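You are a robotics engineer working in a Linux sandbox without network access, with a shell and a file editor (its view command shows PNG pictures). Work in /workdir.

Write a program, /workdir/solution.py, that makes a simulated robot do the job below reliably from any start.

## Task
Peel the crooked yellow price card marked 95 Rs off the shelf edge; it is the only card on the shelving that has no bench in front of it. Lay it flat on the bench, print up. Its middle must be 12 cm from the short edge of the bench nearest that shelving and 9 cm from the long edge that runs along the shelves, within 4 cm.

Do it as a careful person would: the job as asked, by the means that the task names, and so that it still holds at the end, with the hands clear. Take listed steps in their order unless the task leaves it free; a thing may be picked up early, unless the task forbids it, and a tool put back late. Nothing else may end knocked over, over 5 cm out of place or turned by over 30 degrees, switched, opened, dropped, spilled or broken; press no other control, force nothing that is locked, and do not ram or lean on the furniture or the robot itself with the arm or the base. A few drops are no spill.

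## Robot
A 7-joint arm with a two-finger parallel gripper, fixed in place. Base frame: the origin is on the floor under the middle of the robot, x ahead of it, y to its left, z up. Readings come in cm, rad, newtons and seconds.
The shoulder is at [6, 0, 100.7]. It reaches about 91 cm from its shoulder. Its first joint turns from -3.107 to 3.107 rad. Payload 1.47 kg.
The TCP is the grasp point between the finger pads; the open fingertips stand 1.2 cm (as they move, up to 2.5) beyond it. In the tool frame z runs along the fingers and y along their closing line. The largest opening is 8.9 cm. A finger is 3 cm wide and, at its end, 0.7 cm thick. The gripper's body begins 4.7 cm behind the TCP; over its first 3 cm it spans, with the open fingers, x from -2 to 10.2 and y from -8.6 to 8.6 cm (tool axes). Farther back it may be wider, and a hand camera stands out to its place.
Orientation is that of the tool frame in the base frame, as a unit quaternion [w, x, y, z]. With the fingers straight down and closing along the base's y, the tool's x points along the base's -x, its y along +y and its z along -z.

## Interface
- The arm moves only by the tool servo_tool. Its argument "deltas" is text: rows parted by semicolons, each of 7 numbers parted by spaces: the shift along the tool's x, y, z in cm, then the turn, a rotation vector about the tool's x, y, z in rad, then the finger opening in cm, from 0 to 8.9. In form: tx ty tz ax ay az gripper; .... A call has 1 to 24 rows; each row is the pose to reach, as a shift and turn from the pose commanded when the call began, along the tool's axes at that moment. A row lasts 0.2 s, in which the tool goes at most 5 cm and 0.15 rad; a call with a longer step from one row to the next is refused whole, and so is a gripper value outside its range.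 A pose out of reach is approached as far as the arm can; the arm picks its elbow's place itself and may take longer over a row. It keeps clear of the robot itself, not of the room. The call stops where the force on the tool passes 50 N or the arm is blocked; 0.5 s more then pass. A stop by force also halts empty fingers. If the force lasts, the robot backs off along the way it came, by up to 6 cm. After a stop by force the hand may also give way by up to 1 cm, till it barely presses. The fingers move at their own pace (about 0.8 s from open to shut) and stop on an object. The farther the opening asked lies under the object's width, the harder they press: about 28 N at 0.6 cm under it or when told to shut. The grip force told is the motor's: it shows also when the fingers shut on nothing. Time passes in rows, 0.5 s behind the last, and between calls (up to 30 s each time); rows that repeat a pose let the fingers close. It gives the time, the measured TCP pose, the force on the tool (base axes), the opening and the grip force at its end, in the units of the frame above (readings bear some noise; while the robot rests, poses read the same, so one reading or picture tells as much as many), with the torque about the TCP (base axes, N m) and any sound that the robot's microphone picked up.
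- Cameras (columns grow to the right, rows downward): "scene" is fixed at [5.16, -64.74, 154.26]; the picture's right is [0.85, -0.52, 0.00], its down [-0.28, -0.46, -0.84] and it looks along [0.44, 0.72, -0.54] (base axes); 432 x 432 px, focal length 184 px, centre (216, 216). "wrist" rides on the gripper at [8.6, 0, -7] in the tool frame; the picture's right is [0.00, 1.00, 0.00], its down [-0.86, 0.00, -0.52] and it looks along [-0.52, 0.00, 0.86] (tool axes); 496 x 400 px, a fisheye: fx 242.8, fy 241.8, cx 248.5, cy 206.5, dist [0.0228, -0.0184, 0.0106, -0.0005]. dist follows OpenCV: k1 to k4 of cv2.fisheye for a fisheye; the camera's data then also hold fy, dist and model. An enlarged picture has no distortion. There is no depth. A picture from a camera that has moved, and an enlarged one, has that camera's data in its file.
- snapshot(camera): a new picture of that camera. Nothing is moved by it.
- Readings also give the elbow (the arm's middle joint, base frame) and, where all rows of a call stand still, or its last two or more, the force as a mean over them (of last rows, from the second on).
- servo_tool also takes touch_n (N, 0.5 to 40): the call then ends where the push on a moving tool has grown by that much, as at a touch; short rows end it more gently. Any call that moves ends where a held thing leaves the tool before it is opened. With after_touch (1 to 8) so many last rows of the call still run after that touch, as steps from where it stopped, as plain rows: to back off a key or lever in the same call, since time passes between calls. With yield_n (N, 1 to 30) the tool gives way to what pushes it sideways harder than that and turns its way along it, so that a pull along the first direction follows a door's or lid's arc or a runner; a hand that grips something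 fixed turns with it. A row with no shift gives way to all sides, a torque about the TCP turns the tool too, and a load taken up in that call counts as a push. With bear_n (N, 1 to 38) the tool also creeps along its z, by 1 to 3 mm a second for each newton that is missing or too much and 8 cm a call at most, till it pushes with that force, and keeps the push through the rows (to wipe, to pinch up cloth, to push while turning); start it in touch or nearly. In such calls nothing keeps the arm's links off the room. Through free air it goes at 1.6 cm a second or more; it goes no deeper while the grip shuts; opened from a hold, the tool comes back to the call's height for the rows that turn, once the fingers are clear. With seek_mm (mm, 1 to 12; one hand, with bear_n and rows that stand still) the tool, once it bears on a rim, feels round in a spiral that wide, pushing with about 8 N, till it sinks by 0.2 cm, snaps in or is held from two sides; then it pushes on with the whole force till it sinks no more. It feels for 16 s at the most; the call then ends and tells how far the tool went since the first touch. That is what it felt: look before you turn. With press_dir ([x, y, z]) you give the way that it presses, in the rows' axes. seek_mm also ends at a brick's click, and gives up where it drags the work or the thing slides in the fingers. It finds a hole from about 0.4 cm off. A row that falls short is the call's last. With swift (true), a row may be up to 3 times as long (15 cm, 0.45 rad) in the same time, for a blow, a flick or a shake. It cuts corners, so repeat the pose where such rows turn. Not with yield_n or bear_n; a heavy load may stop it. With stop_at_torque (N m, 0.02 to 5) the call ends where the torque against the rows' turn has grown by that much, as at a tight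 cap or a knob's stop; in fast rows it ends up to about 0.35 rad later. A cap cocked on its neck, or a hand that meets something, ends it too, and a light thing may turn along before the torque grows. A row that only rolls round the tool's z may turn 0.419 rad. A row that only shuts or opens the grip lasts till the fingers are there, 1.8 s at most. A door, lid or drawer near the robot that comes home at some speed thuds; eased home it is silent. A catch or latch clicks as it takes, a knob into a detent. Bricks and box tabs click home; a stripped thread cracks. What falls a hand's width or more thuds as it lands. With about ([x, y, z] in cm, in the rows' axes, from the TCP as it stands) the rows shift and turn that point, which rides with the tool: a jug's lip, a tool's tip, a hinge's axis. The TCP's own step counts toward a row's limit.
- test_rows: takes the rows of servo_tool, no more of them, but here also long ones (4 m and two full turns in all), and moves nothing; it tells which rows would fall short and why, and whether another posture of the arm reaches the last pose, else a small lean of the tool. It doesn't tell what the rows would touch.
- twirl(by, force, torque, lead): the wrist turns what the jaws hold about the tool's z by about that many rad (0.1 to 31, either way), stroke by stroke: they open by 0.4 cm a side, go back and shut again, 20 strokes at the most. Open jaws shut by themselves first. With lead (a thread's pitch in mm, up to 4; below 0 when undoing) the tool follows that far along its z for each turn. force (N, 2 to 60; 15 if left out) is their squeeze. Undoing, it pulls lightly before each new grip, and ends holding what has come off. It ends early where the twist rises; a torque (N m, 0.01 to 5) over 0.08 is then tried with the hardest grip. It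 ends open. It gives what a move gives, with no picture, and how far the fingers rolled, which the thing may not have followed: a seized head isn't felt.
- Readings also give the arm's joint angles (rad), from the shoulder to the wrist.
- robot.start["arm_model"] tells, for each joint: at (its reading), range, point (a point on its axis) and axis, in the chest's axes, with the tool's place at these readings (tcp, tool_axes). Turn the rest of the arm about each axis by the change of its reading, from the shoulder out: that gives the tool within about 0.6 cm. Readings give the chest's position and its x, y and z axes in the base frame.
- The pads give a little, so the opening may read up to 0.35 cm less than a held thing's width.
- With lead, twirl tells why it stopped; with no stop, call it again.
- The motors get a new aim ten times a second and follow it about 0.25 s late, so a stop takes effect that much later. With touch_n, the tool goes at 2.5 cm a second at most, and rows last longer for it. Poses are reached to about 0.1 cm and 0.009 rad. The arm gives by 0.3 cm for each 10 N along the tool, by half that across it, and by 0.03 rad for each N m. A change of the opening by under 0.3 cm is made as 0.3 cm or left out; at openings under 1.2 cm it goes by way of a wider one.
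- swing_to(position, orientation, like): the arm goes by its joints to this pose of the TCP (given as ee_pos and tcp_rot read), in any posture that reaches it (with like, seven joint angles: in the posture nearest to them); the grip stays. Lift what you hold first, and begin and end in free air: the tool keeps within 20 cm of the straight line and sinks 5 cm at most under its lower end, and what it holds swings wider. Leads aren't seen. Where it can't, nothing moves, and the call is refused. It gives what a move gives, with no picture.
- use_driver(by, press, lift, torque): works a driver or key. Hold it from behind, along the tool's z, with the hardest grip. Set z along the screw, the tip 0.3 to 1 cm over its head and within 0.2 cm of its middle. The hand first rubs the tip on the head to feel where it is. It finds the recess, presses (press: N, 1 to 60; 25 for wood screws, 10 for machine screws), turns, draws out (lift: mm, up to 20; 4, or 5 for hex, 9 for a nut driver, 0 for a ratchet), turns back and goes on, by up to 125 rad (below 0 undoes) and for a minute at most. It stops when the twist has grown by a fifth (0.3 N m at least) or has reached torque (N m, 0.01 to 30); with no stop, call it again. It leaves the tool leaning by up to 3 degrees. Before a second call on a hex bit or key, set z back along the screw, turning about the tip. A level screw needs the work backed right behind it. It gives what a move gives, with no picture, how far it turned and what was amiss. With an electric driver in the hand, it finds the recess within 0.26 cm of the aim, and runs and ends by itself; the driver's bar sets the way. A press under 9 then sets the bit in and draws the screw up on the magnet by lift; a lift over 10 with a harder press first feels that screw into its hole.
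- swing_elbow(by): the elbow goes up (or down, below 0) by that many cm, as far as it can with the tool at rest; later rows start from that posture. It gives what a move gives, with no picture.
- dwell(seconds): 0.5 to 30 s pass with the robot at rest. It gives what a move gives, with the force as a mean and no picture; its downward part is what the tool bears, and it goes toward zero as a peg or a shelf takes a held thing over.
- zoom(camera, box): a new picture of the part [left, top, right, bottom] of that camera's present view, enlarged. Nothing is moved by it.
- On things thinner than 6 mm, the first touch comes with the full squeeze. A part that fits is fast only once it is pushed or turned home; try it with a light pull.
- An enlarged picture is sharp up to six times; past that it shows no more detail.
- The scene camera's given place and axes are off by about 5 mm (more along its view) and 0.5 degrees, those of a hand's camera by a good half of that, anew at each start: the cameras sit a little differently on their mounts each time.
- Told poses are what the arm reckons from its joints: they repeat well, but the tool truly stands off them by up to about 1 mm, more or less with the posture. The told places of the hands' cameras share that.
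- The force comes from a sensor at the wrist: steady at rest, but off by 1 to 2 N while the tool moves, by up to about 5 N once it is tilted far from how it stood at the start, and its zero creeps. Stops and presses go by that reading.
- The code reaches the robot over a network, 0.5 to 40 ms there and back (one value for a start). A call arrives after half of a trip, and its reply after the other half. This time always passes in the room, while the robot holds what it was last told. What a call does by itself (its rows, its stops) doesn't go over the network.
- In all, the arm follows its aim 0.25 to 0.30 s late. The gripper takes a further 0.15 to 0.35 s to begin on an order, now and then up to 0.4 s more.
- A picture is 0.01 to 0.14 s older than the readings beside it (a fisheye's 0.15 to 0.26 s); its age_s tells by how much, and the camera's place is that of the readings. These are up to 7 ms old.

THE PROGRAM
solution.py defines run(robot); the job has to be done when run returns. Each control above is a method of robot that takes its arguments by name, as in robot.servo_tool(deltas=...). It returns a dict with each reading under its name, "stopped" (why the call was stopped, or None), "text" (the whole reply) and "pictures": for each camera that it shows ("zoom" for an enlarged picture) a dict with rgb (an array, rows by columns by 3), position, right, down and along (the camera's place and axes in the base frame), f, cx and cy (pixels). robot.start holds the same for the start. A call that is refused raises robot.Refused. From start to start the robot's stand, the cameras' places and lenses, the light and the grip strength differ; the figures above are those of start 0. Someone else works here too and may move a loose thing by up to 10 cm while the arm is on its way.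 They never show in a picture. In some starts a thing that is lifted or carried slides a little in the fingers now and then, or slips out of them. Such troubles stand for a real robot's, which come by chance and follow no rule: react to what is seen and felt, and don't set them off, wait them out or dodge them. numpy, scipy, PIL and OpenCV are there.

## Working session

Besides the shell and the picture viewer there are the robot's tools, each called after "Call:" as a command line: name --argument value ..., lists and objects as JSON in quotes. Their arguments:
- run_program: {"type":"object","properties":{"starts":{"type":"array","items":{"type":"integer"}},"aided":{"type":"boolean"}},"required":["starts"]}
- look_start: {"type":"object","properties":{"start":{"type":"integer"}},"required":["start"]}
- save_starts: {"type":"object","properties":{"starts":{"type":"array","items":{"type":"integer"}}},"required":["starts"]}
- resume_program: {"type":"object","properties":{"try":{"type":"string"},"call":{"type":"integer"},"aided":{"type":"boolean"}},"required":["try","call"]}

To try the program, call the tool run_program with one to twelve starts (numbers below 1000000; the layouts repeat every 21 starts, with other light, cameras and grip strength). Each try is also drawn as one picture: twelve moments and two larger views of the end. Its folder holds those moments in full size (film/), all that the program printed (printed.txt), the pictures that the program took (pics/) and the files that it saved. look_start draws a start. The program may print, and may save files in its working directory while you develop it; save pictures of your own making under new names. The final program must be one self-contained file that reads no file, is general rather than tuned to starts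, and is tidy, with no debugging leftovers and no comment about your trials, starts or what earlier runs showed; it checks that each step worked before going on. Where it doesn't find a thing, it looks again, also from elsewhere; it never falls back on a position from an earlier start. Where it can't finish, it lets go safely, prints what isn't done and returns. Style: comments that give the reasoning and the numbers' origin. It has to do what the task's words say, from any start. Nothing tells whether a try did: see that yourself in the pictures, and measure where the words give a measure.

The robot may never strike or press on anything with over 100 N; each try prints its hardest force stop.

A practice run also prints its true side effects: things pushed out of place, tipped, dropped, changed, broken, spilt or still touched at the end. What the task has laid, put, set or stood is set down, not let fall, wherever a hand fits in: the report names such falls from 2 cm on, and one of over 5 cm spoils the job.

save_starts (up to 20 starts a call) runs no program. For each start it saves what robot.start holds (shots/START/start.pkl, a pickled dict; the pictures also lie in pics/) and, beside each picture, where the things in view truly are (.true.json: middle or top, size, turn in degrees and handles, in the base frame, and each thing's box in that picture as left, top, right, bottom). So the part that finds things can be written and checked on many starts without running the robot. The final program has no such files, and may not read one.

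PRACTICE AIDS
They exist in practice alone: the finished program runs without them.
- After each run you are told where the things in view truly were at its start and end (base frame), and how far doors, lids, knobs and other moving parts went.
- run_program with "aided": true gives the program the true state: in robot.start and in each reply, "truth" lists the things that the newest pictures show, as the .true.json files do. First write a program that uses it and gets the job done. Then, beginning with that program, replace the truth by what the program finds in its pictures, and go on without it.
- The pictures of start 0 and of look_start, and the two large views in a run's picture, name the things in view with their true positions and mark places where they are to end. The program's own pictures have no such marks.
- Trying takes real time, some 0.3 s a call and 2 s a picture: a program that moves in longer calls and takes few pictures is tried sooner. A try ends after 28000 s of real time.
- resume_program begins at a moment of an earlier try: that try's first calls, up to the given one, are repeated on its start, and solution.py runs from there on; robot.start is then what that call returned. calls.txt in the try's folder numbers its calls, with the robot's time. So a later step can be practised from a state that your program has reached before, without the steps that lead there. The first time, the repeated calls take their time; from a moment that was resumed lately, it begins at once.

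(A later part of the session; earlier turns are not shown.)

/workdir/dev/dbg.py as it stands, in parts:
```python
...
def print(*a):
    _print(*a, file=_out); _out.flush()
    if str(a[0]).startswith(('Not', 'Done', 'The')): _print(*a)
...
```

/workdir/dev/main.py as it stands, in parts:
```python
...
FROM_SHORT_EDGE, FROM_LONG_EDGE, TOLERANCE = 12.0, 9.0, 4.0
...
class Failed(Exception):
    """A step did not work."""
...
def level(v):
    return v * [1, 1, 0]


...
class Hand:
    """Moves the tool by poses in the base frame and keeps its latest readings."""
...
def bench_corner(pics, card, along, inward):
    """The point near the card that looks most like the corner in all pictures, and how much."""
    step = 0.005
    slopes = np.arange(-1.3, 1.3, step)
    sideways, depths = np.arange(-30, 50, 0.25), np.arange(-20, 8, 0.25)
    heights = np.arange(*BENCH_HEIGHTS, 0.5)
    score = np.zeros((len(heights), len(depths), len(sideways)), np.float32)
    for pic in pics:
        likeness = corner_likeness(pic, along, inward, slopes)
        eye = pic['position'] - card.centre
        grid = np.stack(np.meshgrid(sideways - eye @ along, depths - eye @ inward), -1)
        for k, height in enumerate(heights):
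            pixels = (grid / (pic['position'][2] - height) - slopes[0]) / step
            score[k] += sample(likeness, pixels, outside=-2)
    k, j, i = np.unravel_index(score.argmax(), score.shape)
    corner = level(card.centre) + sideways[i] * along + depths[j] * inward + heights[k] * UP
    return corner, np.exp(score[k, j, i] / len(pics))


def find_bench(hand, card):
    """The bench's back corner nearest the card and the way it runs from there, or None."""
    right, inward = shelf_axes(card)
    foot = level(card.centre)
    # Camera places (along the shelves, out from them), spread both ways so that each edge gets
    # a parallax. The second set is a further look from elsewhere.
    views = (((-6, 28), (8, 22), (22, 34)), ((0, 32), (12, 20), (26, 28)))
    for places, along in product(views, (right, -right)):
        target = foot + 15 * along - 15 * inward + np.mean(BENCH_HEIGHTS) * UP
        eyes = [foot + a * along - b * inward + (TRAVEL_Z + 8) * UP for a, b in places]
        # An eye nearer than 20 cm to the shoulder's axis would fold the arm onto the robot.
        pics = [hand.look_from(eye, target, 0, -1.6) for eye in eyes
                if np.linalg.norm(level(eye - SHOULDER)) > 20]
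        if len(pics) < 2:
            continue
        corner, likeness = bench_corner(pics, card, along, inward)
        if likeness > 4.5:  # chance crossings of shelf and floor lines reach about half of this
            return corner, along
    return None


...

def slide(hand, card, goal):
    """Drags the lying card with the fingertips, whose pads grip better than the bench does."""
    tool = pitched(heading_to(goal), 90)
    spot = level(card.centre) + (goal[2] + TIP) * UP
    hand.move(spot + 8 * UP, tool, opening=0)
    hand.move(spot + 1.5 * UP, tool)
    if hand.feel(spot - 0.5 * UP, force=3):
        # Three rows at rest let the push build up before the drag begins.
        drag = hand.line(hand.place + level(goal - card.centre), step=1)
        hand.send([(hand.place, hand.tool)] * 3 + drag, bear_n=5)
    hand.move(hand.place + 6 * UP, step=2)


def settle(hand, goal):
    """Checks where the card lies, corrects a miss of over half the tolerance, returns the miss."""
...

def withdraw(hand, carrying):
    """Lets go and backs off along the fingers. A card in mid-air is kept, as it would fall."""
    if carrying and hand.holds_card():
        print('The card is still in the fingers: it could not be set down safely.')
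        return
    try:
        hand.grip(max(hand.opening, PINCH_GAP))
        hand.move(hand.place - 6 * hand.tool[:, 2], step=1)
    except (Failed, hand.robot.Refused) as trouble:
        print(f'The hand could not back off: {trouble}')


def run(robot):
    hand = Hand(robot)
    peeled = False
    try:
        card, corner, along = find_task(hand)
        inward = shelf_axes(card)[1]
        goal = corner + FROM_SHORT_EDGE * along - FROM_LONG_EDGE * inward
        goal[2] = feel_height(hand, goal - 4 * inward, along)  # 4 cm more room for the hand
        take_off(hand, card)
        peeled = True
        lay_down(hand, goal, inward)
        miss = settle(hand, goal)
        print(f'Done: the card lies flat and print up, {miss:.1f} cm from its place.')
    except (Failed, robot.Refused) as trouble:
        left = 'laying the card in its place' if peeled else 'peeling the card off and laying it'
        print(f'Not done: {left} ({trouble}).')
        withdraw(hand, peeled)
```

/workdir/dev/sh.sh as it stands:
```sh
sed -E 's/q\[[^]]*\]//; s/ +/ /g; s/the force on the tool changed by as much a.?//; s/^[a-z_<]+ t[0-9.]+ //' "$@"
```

```bash
cd /workdir && python3 - <<'EOF'
s = open('dev/main.py').read()
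a = s.index('def slide(hand, card, goal):')
b = s.index('def withdraw(hand, carrying):')
s = s[:a] + '''def measure_miss(hand, goal):
    """How far the card lies from its place. Its glued back holds it wherever it was laid, so
    this is a check and no ground for a correction."""
    miss = np.linalg.norm(level(lying_card(hand, goal).centre - goal))
    if miss > TOLERANCE:
        raise Failed(f'the card lies {miss:.1f} cm from its place')
    return miss


''' + s[b:]
s = s.replace('miss = settle(hand, goal)', 'miss = measure_miss(hand, goal)')
open('dev/main.py', 'w').write(s)
EOF
cat > dev/x5.py <<'EOF'

# experiment: force the fallback branches
_n5 = dict(sights=0, corner=0, holds=0, lying=0)
_si = sights_in
_phase = ['find']
def sights_in(hand, pic):
    _n5['sights'] += 1
    if _phase[0] == 'find' and _n5['sights'] <= 1 or _phase[0] == 'lying' and _n5['lying'] <= 2:
        print('FORCED no sights'); return iter(())
    return _si(hand, pic)
_bc5 = bench_corner
def bench_corner(*a):
    _n5['corner'] += 1
    c, l = _bc5(*a)
    return (c, 0) if _n5['corner'] == 1 else (c, l)
_hc = Hand.holds_card
def _h(self):
    _n5['holds'] += 1
    return False if _n5['holds'] == 1 else _hc(self)
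Hand.holds_card = _h
_sa = sight_at
def sight_at(hand, pic, point):
    if _phase[0] == 'lying':
        _n5['lying'] += 1
        if _n5['lying'] <= 2: return None
    return _sa(hand, pic, point)
_lc = lying_card
def lying_card(hand, goal):
    _phase[0] = 'lying'; print('GOAL', goal); return _lc(hand, goal)
EOF
cat dev/main.py dev/dbg.py dev/x5.py > solution.py
```

```text
(no output)
```

Call:
run_program --starts '[13,26,27]' --aided true

```text
start 13: the program ran to its end; ended at 122 s after 96 calls; force stops 0; side effects: card end was dropped, not set down; price card was let fall 28 cm into its place; picture: runs/026_start13/film.png
truly, at the start (base frame, cm): price card middle [64.1, 34.8, 125.3], turned -45.0 degrees; pricing bench top top [104.7, -43.8, 80.0], turned -45.0 degrees; spray bottle trigger middle [45.8, -8.7, 102.5], turned to -0.0 degrees (shut 0.0, open 20.0); spray bottle middle [49.1, -10.2, 93.5], turned -25.0 degrees; sponge middle [60.1, -20.5, 81.6]
truly, at the end (base frame, cm): price card middle [90.1, 49.8, 90.0], turned 76.0 degrees; pricing bench top top [104.7, -43.8, 80.0], turned -45.0 degrees; nozzle cap middle [62.6, 51.5, 110.8], turned -35.0 degrees; toilet cleaner bottle middle [63.8, 50.7, 100.0], turned -35.0 degrees; toilet cleaner bottle middle [66.3, 44.8, 138.8], turned -39.0 degrees; toilet cleaner bottle middle [52.4, 60.0, 138.8], turned -42.0 degrees; toilet cleaner bottle middle [76.6, 36.1, 138.8], turned -37.0 degrees; nozzle cap middle [39.8, 72.0, 110.8], turned -48.0 degrees; nozzle cap middle [65.2, 45.7, 149.6], turned -39.0 degrees; bath cleaner bottle middle [40.8, 71.0, 100.0], turned -48.0 degrees; bleach bottle middle [62.8, 64.5, 140.8], turned -15.0 degrees; nozzle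 cap middle [51.4, 60.9, 149.6], turned -42.0 degrees; toilet cleaner bottle middle [41.5, 71.7, 138.8], turned -49.0 degrees; nozzle cap middle [75.5, 36.9, 149.6], turned -37.0 degrees; bath cleaner bottle middle [52.0, 75.9, 100.0], turned -37.0 degrees
truly, parts that move: spray bottle trigger turns from 0 (shut) to 20 (open) degrees: -0 at the start, -0 to -0 on the way, -0 at the end
Not done: peeling the card off and laying it (the card is not to be seen on the shelf edge).

start 26: the program ran to its end; ended at 160 s after 118 calls; force stops 0; side effects: none; picture: runs/026_start26/film.png
truly, at the start (base frame, cm): price card middle [60.5, 31.3, 125.3], turned -45.0 degrees; pricing bench top top [101.1, -47.3, 80.0], turned -45.0 degrees; nozzle cap middle [59.1, 48.0, 110.8], turned -35.0 degrees; toilet cleaner bottle middle [60.3, 47.2, 100.0], turned -35.0 degrees; bath cleaner bottle middle [37.2, 67.4, 100.0], turned -48.0 degrees; nozzle cap middle [36.3, 68.5, 110.8], turned -48.0 degrees; toilet cleaner bottle middle [48.9, 56.4, 138.8], turned -42.0 degrees; nozzle cap middle [47.4, 73.2, 110.8], turned -37.0 degrees; bath cleaner bottle middle [48.5, 72.3, 100.0], turned -37.0 degrees
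truly, at the end (base frame, cm): price card middle [71.8, 5.3, 80.0], turned 6.0 degrees; spray bottle trigger middle [42.3, -12.2, 102.5], turned to -0.0 degrees (shut 0.0, open 20.0); spray bottle middle [45.6, -13.8, 93.5], turned -25.0 degrees; hand wash pouch middle [94.3, 10.4, 103.1], turned -43.0 degrees; price card middle [92.2, -0.4, 125.5], turned -45.0 degrees; toilet cleaner bottle middle [73.1, 32.5, 138.8], turned -37.0 degrees; nozzle cap middle [59.1, 48.0, 110.8], turned -35.0 degrees; toilet cleaner bottle middle [60.3, 47.2, 100.0], turned -35.0 degrees; sponge middle [56.6, -24.0, 81.6]; toilet cleaner bottle middle [62.8, 41.2, 138.8], turned -39.0 degrees; bleach bottle middle [92.2, 14.2, 140.8], turned -31.0 degrees
truly, parts that move: spray bottle trigger turns from 0 (shut) to 20 (open) degrees: -0 at the start, -0 to -0 on the way, -0 at the end
Done: the card lies flat and print up, 0.9 cm from its place.

start 27: the program ran to its end; ended at 173 s after 122 calls; force stops 0; side effects: none; picture: runs/026_start27/film.png
truly, at the start (base frame, cm): price card middle [57.0, 27.8, 125.3], turned -45.0 degrees; pricing bench top top [97.6, -50.9, 80.0], turned -45.0 degrees; spray bottle trigger middle [38.8, -15.8, 102.5], turned to -0.0 degrees (shut 0.0, open 20.0); spray bottle middle [42.1, -17.3, 93.5], turned -25.0 degrees; sponge middle [53.0, -27.6, 81.6]
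truly, at the end (base frame, cm): price card middle [67.0, 1.4, 80.0], turned 3.0 degrees; pricing bench top top [97.6, -50.9, 80.0], turned -45.0 degrees; spray bottle trigger middle [38.8, -15.8, 102.5], turned to -0.0 degrees (shut 0.0, open 20.0); spray bottle middle [42.1, -17.3, 93.5], turned -25.0 degrees; hand wash pouch middle [90.7, 6.9, 103.1], turned -43.0 degrees; price card middle [88.7, -3.9, 125.5], turned -45.0 degrees; toilet cleaner bottle middle [69.5, 29.0, 138.8], turned -37.0 degrees; nozzle cap middle [55.6, 44.4, 110.8], turned -35.0 degrees; toilet cleaner bottle middle [56.7, 43.6, 100.0], turned -35.0 degrees; toilet cleaner bottle middle [59.3, 37.7, 138.8], turned -39.0 degrees; sponge middle [53.0, -27.6, 81.6]; bleach bottle middle [88.7, 10.6, 140.8], turned -31.0 degrees
truly, parts that move: spray bottle trigger turns from 0 (shut) to 20 (open) degrees: -0 at the start, -0 to -0 on the way, -0 at the end
Done: the card lies flat and print up, 0.2 cm from its place.
```

```bash
cd /workdir && sed -E 's/q\[[^]]*\]//; s/ +/ /g; s/the force on the tool changed by as much a.?//' runs/026_start13/log.txt | cut -c1-200 | grep -n -A16 'CARDFIT 3' | head -24; echo; grep -h 'CORNER\|GOAL' runs/026*/log.txt; echo; echo held widths; cat runs/0{16,17,18,21,22,23}_*/log.txt | grep -E '^(peel|glide<set_on|move<set_on|feel<set_on|grip<pinch)' | grep -oE ' w[0-9.]+/[0-9]+' | sed 's/\/.*//' | sort | uniq -c; echo empty;  cat runs/0{16,17,18,21,22,23}_*/log.txt | grep -E '^(move|feel)<feel_height' | grep -oE ' w[0-9.-]+/[0-9]+' | sed 's/\/.*//' | sort | uniq -c
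```

```text
44:CARDFIT 3 [ 64.11 34.72 125.27] x [ 0.62 -0.63 0.47] z [-0.71 -0.7 -0.01]
45-move<pinch t88.5 p[ 58.58 40.33 118.86] F[ 0.3 0.2 -0.6] w2.48/0 CARD [64.1, 34.8, 125.3] tilt 90 yaw -45.0 tool [-2.02 0.05 9.92]
46-keep_elbow_up<move t89.6 p[ 58.49 40.38 118.91] F[ 0.1 -0.2 -0.1] w2.48/0 CARD [64.1, 34.8, 125.3] tilt 90 yaw -45.0 tool [-1.95 0.05 9.98]
47-feel<pinch t92.4 p[ 61.72 37.15 121.2 ] F[ 0. 0.2 -0.5] w2.48/0 CARD [64.1, 34.8, 125.3] tilt 90 yaw -45.0 tool [-2.05 0.05 4.88]
48-grip<pinch t93.8 p[ 61.72 37.16 121.19] F[ 0.2 0.2 -0.3] w0.09/23 CARD [64.1, 34.8, 125.3] tilt 90 yaw -45.0 tool [-2.06 0.04 4.89]
49-grip<pinch t95.1 p[ 61.73 37.16 121.19] F[ 0. 0.1 -0.5] w2.48/0 CARD [90.1, 49.8, 90.0] tilt 180 yaw 76.0 tool [32.9 28.82 -4.91]
50-move<pinch t96.9 p[ 58.56 40.31 118.83] F[ 0.1 0.2 -0.3] w2.48/0 CARD [90.1, 49.8, 90.0] tilt 180 yaw 76.0 tool [32.74 29.06 0.06]
51-keep_elbow_up<move t97.8 p[ 58.58 40.29 118.83] F[ 0.3 -0.1 -0.1] w2.48/0 CARD [90.1, 49.8, 90.0] tilt 180 yaw 76.0 tool [32.72 29.06 0.03]
52-move<pinch t99.7 p[ 50.1 32.07 118.82] F[ 0.2 0.2 -0.4] w2.48/0 CARD [90.1, 49.8, 90.0] tilt 180 yaw 76.0 tool [32.95 40.73 0.34]
53-keep_elbow_up<move t100.6 p[ 50.1 32.06 118.84] F[ 0.3 0.2 -0.3] w2.48/0 CARD [90.1, 49.8, 90.0] tilt 180 yaw 76.0 tool [32.94 40.76 0.23]
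54-glide<look_from t103.8 p[ 49.31 29.73 126.75] F[ 0.2 0.2 -0.2] w8.87/0 CARD [90.1, 49.8, 90.0] tilt 180 yaw 76.0 tool [-6.53 45.14 36.56]
55-glide<look_from t106.3 p[ 48.66 27.93 133.29] F[ 0.3 0. -0.2] w8.87/0 CARD [90.1, 49.8, 90.0] tilt 180 yaw 76.0 tool [ 9.2 5.48 62.89]
56-glide<look_from t109.2 p[ 48.83 32.66 128.95] F[-0.6 0.4 0.1] w8.87/0 CARD [90.1, 49.8, 90.0] tilt 180 yaw 76.0 tool [24.15 7.12 53.67]
57-keep_elbow_up<glide t110.3 p[ 48.84 32.68 128.93] F[ 0. 0.1 -0.3] w8.87/0 CARD [90.1, 49.8, 90.0] tilt 180 yaw 76.0 tool [24.04 7.1 53.69]
58-move<measure_card t114.5 p[ 50.04 31.91 118.9 ] F[ 0. 0.4 -0.4] w2.48/0 CARD [90.1, 49.8, 90.0] tilt 180 yaw 76.0 tool [33.15 40.75 0.27]
59-keep_elbow_up<move t115.5 p[ 50.04 31.91 118.89] F[-0.1 0.4 -0.3] w2.48/0 CARD [90.1, 49.8, 90.0] tilt 180 yaw 76.0 tool [33.05 40.83 0.24]
60-Not done: peeling the card off and laying it (the card is not to be seen on the shelf edge).

CORNER (array([72.76, 23.18, 79.5 ]), np.float32(6.811175))
CORNER (array([66.93, 30.78, 55.5 ]), np.float32(2.3190186))
CORNER (array([72.76, 23.18, 79.5 ]), np.float32(6.407302))
CORNER (array([68.6 , 19.89, 80.  ]), np.float32(5.5278964))
CORNER (array([60.98, 26.4 , 58.5 ]), np.float32(1.975795))
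CORNER (array([68.95, 19.89, 79.5 ]), np.float32(5.560891))
GOAL [71.12  5.05 79.93]
CORNER (array([65.06, 16.11, 80.  ]), np.float32(9.522865))
CORNER (array([57.31, 22.16, 59.  ]), np.float32(1.5432801))
CORNER (array([65.06, 16.11, 80.  ]), np.float32(9.667668))
GOAL [67.12  1.25 80.05]

held widths
     62  w0.07
     85  w0.08
     49  w0.09
empty
    117  w0.00cat: 'runs/016_*/log.txt': No such file or directory
cat: 'runs/016_*/log.txt': No such file or directory
```

View /workdir/runs/026_start13/film.png

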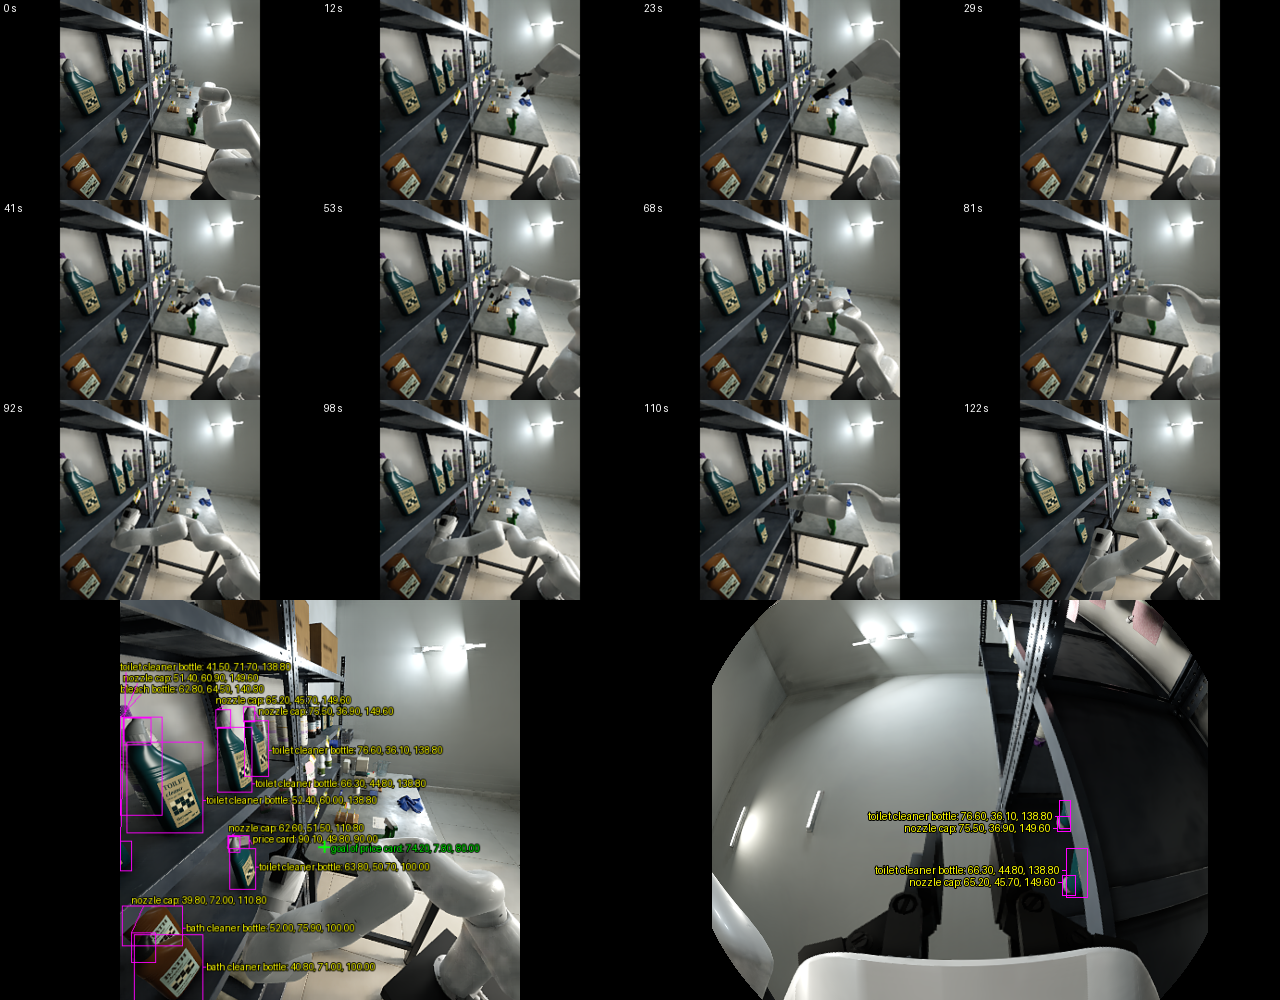

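```bash
cd /workdir && for f in runs/0{17,18,21,22,23}_*/log.txt; do echo -n "$(echo $f | cut -d/ -f2) "; grep -h CORNER $f | sed -E 's/CORNER \(array\(//; s/np.float32//; s/ +/ /g' | tr '\n' ' '; echo; done
```

```text
017_start1 [72.85, 23.42, 79.5 ]), (9.427218)) 
017_start10 [72.66, 22.91, 80. ]), (10.37986)) 
017_start11 [68.53, 19.73, 80. ]), (8.57124)) 
017_start12 [65.38, 15.79, 80. ]), (10.260413)) 
017_start2 [68.66, 19.76, 80. ]), (9.491123)) 
017_start3 [65.33, 16.27, 80. ]), (8.917879)) 
017_start4 [72.84, 23.59, 79.5 ]), (8.446432)) 
017_start5 [68.58, 19.02, 80.5 ]), (8.221355)) 
017_start6 [65.25, 16.46, 80. ]), (8.723025)) 
017_start7 [71.87, 23.19, 80. ]), (8.813007)) 
017_start8 [69.02, 19.32, 80. ]), (7.562591)) 
017_start9 [65.1, 16.1, 80. ]), (9.941215)) 
018_start13 
018_start14 [69.37, 19.58, 79.5 ]), (5.543649)) 
018_start15 [65.03, 15.94, 80. ]), (6.8284163)) 
018_start16 [72.92, 23.28, 79.5 ]), (8.59293)) 
018_start17 [68.73, 19.25, 80.5 ]), (10.572477)) 
018_start18 [72.19, 22.84, 80. ]), (7.5970373)) 
018_start19 [68.77, 19.6 , 80. ]), (8.77696)) 
018_start21 [65.73, 16.73, 79.5 ]), (8.924198)) 
018_start22 [72.23, 22.91, 80. ]), (7.424126)) 
018_start23 [69.02, 19.87, 79.5 ]), (6.909709)) 
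018_start24 [65.19, 15.86, 80. ]), (9.905794)) 
018_start25 [73.84, 24.32, 78.5 ]), (8.309203)) 
021_start13 [73.03, 23.12, 79.5 ]), (6.7283964)) 
021_start15 [64.91, 15.77, 80.5 ]), (7.0445266)) 
021_start16 [72.7 , 23.02, 80. ]), (8.830115)) 
021_start19 [69.11, 19.59, 80. ]), (8.2987)) 
021_start21 [66.02, 16.71, 79.5 ]), (8.568993)) 
021_start22 [72.75, 23.09, 79.5 ]), (7.1203394)) 
021_start24 [64.95, 15.74, 80.5 ]), (9.974344)) 
021_start25 [73.66, 24.22, 79. ]), (7.9271393)) 
022_start13 [73.36, 23.37, 79. ]), (6.5954595)) 
022_start16 [72.47, 23.18, 80. ]), (8.7421)) 
022_start18 [72.49, 22.74, 80. ]), (7.074557)) 
022_start26 [69.17, 19.98, 79.5 ]), (5.350501)) 
022_start27 [65.13, 15.92, 80.5 ]), (9.093829)) 
022_start28 [72.38, 23.25, 80. ]), (6.1332684)) 
023_start13 [73.1 , 23.16, 79.5 ]), (6.392496)) 
023_start26 [68.81, 20. , 80. ]), (5.130422)) 
```

```bash
cd /workdir && python3 - <<'EOF'
import pickle, numpy as np, cv2
rows=[]
for r in ['023_start26','018_start14','022_start28']:
    d=pickle.load(open(f'runs/{r}/data.pkl','rb'))
    pics=d['bench'][0][0]
    rows.append(np.hstack([p['rgb'][:300] for p in pics]))
    print(r,[round(p['rgb'][:240].mean()) for p in pics])
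cv2.imwrite('dev/m.png', np.vstack(rows)[...,::-1])
EOF
```

```text
023_start26 [97, 90, 97]
018_start14 [75, 76, 79]
022_start28 [68, 63, 60]
```

View /workdir/dev/m.png

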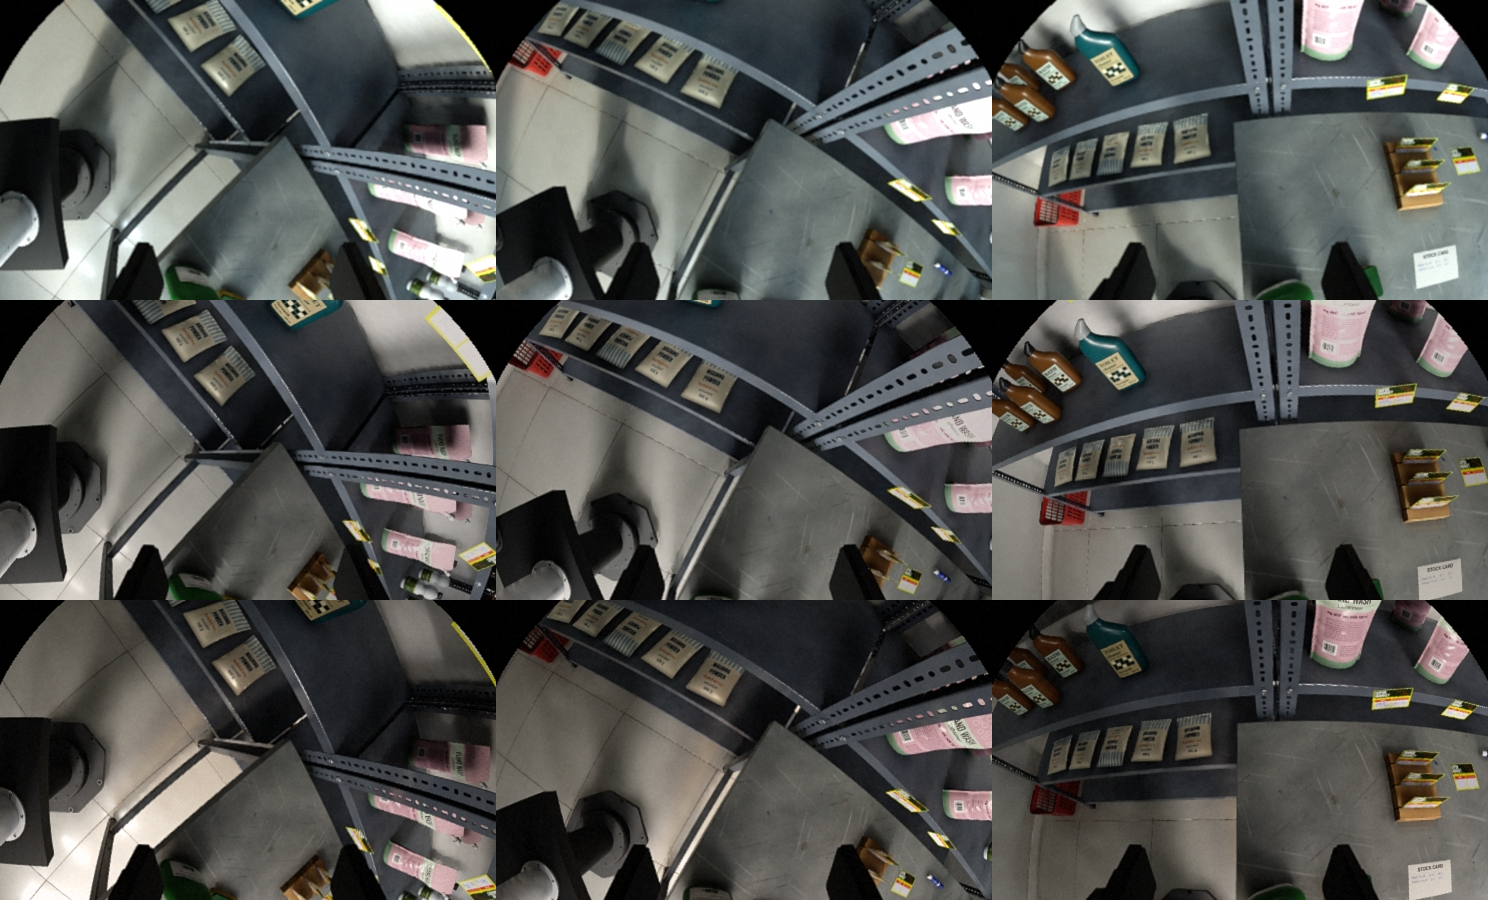

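```bash
cd /workdir && cat > dev/margin.py <<'EOF'
import sys, glob, pickle, numpy as np, re
src = open('dev/main.py').read().replace("    k, j, i = np.unravel_index(score.argmax(), score.shape)\n", "    k, j, i = np.unravel_index(score.argmax(), score.shape); LAST[:] = [score, k, j, i]\n")
g = {'LAST': []}; exec(src, g)
seen=set()
for f in sorted(sum((glob.glob(f'runs/{p}_*/data.pkl') for p in sys.argv[1:]), []), reverse=True):
    st = f.split('start')[1].split('/')[0]
    d = pickle.load(open(f, 'rb'))
    if not d['bench'] or st in seen: continue
    seen.add(st)
    pics, card, along, inward = d['bench'][0]
    c, l = g['bench_corner'](pics, g['Card'](*card), along, inward)
    score, k, j, i = g['LAST']
    s = score.copy(); s[max(0,k-12):k+13, max(0,j-14):j+15, max(0,i-14):i+15] = -99
    k2,j2,i2=np.unravel_index(s.argmax(), s.shape)
    print(st, np.round(c,1), 'best %.1f second %.1f' % (l, np.exp(s.max()/len(pics))), 'at', (k2-k)/2, (j2-j)/4, (i2-i)/4)
EOF
python3 dev/margin.py 017 018 021 022
```

```text
28 [72.4 23.2 80. ] best 6.1 second 3.1 at -5.0 4.0 -0.25
27 [65.1 15.9 80.5] best 9.1 second 3.8 at -4.5 3.75 0.0
26 [69.2 20.  79.5] best 5.4 second 3.3 at -4.5 3.75 0.0
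18 [72.5 22.7 80. ] best 7.1 second 3.3 at -6.5 3.5 -0.75
16 [72.5 23.2 80. ] best 8.7 second 3.0 at -6.0 3.75 1.25
13 [73.4 23.4 79. ] best 6.6 second 3.0 at -5.0 4.0 -0.5
25 [73.7 24.2 79. ] best 7.9 second 3.8 at -4.5 3.75 0.0
24 [64.9 15.7 80.5] best 10.0 second 3.2 at -4.5 3.75 0.0
22 [72.8 23.1 79.5] best 7.1 second 3.1 at -4.5 3.75 -0.5
21 [66.  16.7 79.5] best 8.6 second 3.6 at -4.5 3.75 0.25
19 [69.1 19.6 80. ] best 8.3 second 3.7 at -4.5 3.75 0.0
15 [64.9 15.8 80.5] best 7.0 second 2.9 at -4.5 3.75 0.25
23 [69.  19.9 79.5] best 6.9 second 3.0 at 2.0 -1.25 6.25
17 [68.7 19.3 80.5] best 10.5 second 4.0 at -6.0 3.75 1.0
14 [69.4 19.6 79.5] best 5.5 second 3.3 at -5.5 3.75 -0.25
9 [65.1 16.1 80. ] best 9.9 second 3.5 at -6.0 3.75 1.0
8 [69.  19.3 80. ] best 7.5 second 3.5 at -5.5 3.75 -0.5
7 [71.9 23.2 80. ] best 8.8 second 3.4 at -4.5 3.75 0.0
6 [65.3 16.5 80. ] best 8.7 second 3.1 at -6.0 3.75 -0.25
5 [68.6 19.  80.5] best 8.2 second 3.4 at -5.5 3.75 -0.5
4 [72.8 23.6 79.5] best 8.5 second 3.3 at -6.0 3.75 1.25
3 [65.3 16.3 80. ] best 8.9 second 3.7 at -5.5 3.75 0.25
2 [68.7 19.8 80. ] best 9.5 second 3.6 at -6.0 3.75 1.25
12 [65.4 15.8 80. ] best 10.2 second 3.7 at -5.5 3.75 -0.5
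11 [68.5 19.7 80. ] best 8.5 second 3.7 at -4.0 3.75 0.0
10 [72.7 22.9 80. ] best 10.3 second 3.6 at -6.0 4.0 1.0
1 [72.8 23.4 79.5] best 9.4 second 3.8 at -6.0 3.75 1.25
```

```bash
cd /workdir && python3 - <<'EOF'
s = open('dev/main.py').read()
old = "        if likeness > 4.5:  # chance crossings of shelf and floor lines reach about half of this\n"
new = "        if likeness > 3.6:  # real edges stand out several times over the top's own texture\n"
assert old in s; s = s.replace(old, new)
old = '''    """How far the card lies from its place. Its glued back holds it wherever it was laid, so
    this is a check and no ground for a correction."""
'''
new = '''    """How far the card lies from its place. Only a check: a glued card can't be slid later."""
'''
assert old in s; s = s.replace(old, new)
open('dev/main.py', 'w').write(s)
EOF
cp dev/main.py solution.py; awk 'length>100' solution.py; python3 -m pyflakes solution.py 2>&1 | head; python3 -c "import ast;ast.parse(open('solution.py').read())"; sed -n '/^def lay_down/,$p' solution.py
```

```text
python3.13: No module named pyflakes
def lay_down(hand, goal, inward):
    heading = heading_to(goal)  # straight out from the shoulder, which spares the wrist's range
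    # The card is held off its middle line, and skids up to 1 cm ahead as it comes off the pad.
    far_edge = goal + (CARD_W / 2 - 0.5) * heading + OFF_MIDDLE * np.cross(heading, UP)
    for last_go in (False, True):
        try:
            set_on_edge(hand, far_edge, heading, inward)
            break
        except Failed:
            if not hand.holds_card():
                break
            if last_go:
                raise
            hand.move(hand.place + 5 * UP - 5 * inward)
    if hand.holds_card():
        lower_flat(hand, far_edge, heading)
    else:
        print('The card slipped out of the fingers; looking for it on the bench.')


def lying_card(hand, goal):
    """The card that lies flat and print up within 20 cm of the goal, seen from up to 3 places."""
    heading = heading_to(goal)
    right = np.cross(heading, UP)
    like = np.array([bearing_of(goal), 0.3, 0, 1.5, 0, 0.8, np.pi / 2])
    for offset in ((-4, 2, 13), (-8, 2, 24), (-12, -4, 30)):
        place = goal + np.array(offset) @ [heading, right, UP]
        hand.glide(hand.arm.reaching(place, pitched(heading, 85), like), OPEN)
        pic = hand.look()
        for sight in filter(None, chain([sight_at(hand, pic, goal)], sights_in(hand, pic))):
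            card = card_from([sight])
            offset = card.centre - goal
            if card.axes[2, 2] > 0.97 and abs(offset[2]) < 1 and np.linalg.norm(offset) < 20:
                return card
    raise Failed('the card is not to be seen lying print up near its place')


def measure_miss(hand, goal):
    """How far the card lies from its place. Only a check: a glued card can't be slid later."""
    miss = np.linalg.norm(level(lying_card(hand, goal).centre - goal))
    if miss > TOLERANCE:
        raise Failed(f'the card lies {miss:.1f} cm from its place')
    return miss


def withdraw(hand, carrying):
    """Lets go and backs off along the fingers. A card in mid-air is kept, as it would fall."""
    if carrying and hand.holds_card():
        print('The card is still in the fingers: it could not be set down safely.')
        return
    try:
        hand.grip(max(hand.opening, PINCH_GAP))
        hand.move(hand.place - 6 * hand.tool[:, 2], step=1)
    except (Failed, hand.robot.Refused) as trouble:
        print(f'The hand could not back off: {trouble}')


def run(robot):
    hand = Hand(robot)
    peeled = False
    try:
        card, corner, along = find_task(hand)
        inward = shelf_axes(card)[1]
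        goal = corner + FROM_SHORT_EDGE * along - FROM_LONG_EDGE * inward
        goal[2] = feel_height(hand, goal - 4 * inward, along)  # 4 cm more room for the hand
        take_off(hand, card)
        peeled = True
        lay_down(hand, goal, inward)
        miss = measure_miss(hand, goal)
        print(f'Done: the card lies flat and print up, {miss:.1f} cm from its place.')
    except (Failed, robot.Refused) as trouble:
        left = 'laying the card in its place' if peeled else 'peeling the card off and laying it'
        print(f'Not done: {left} ({trouble}).')
        withdraw(hand, peeled)
```

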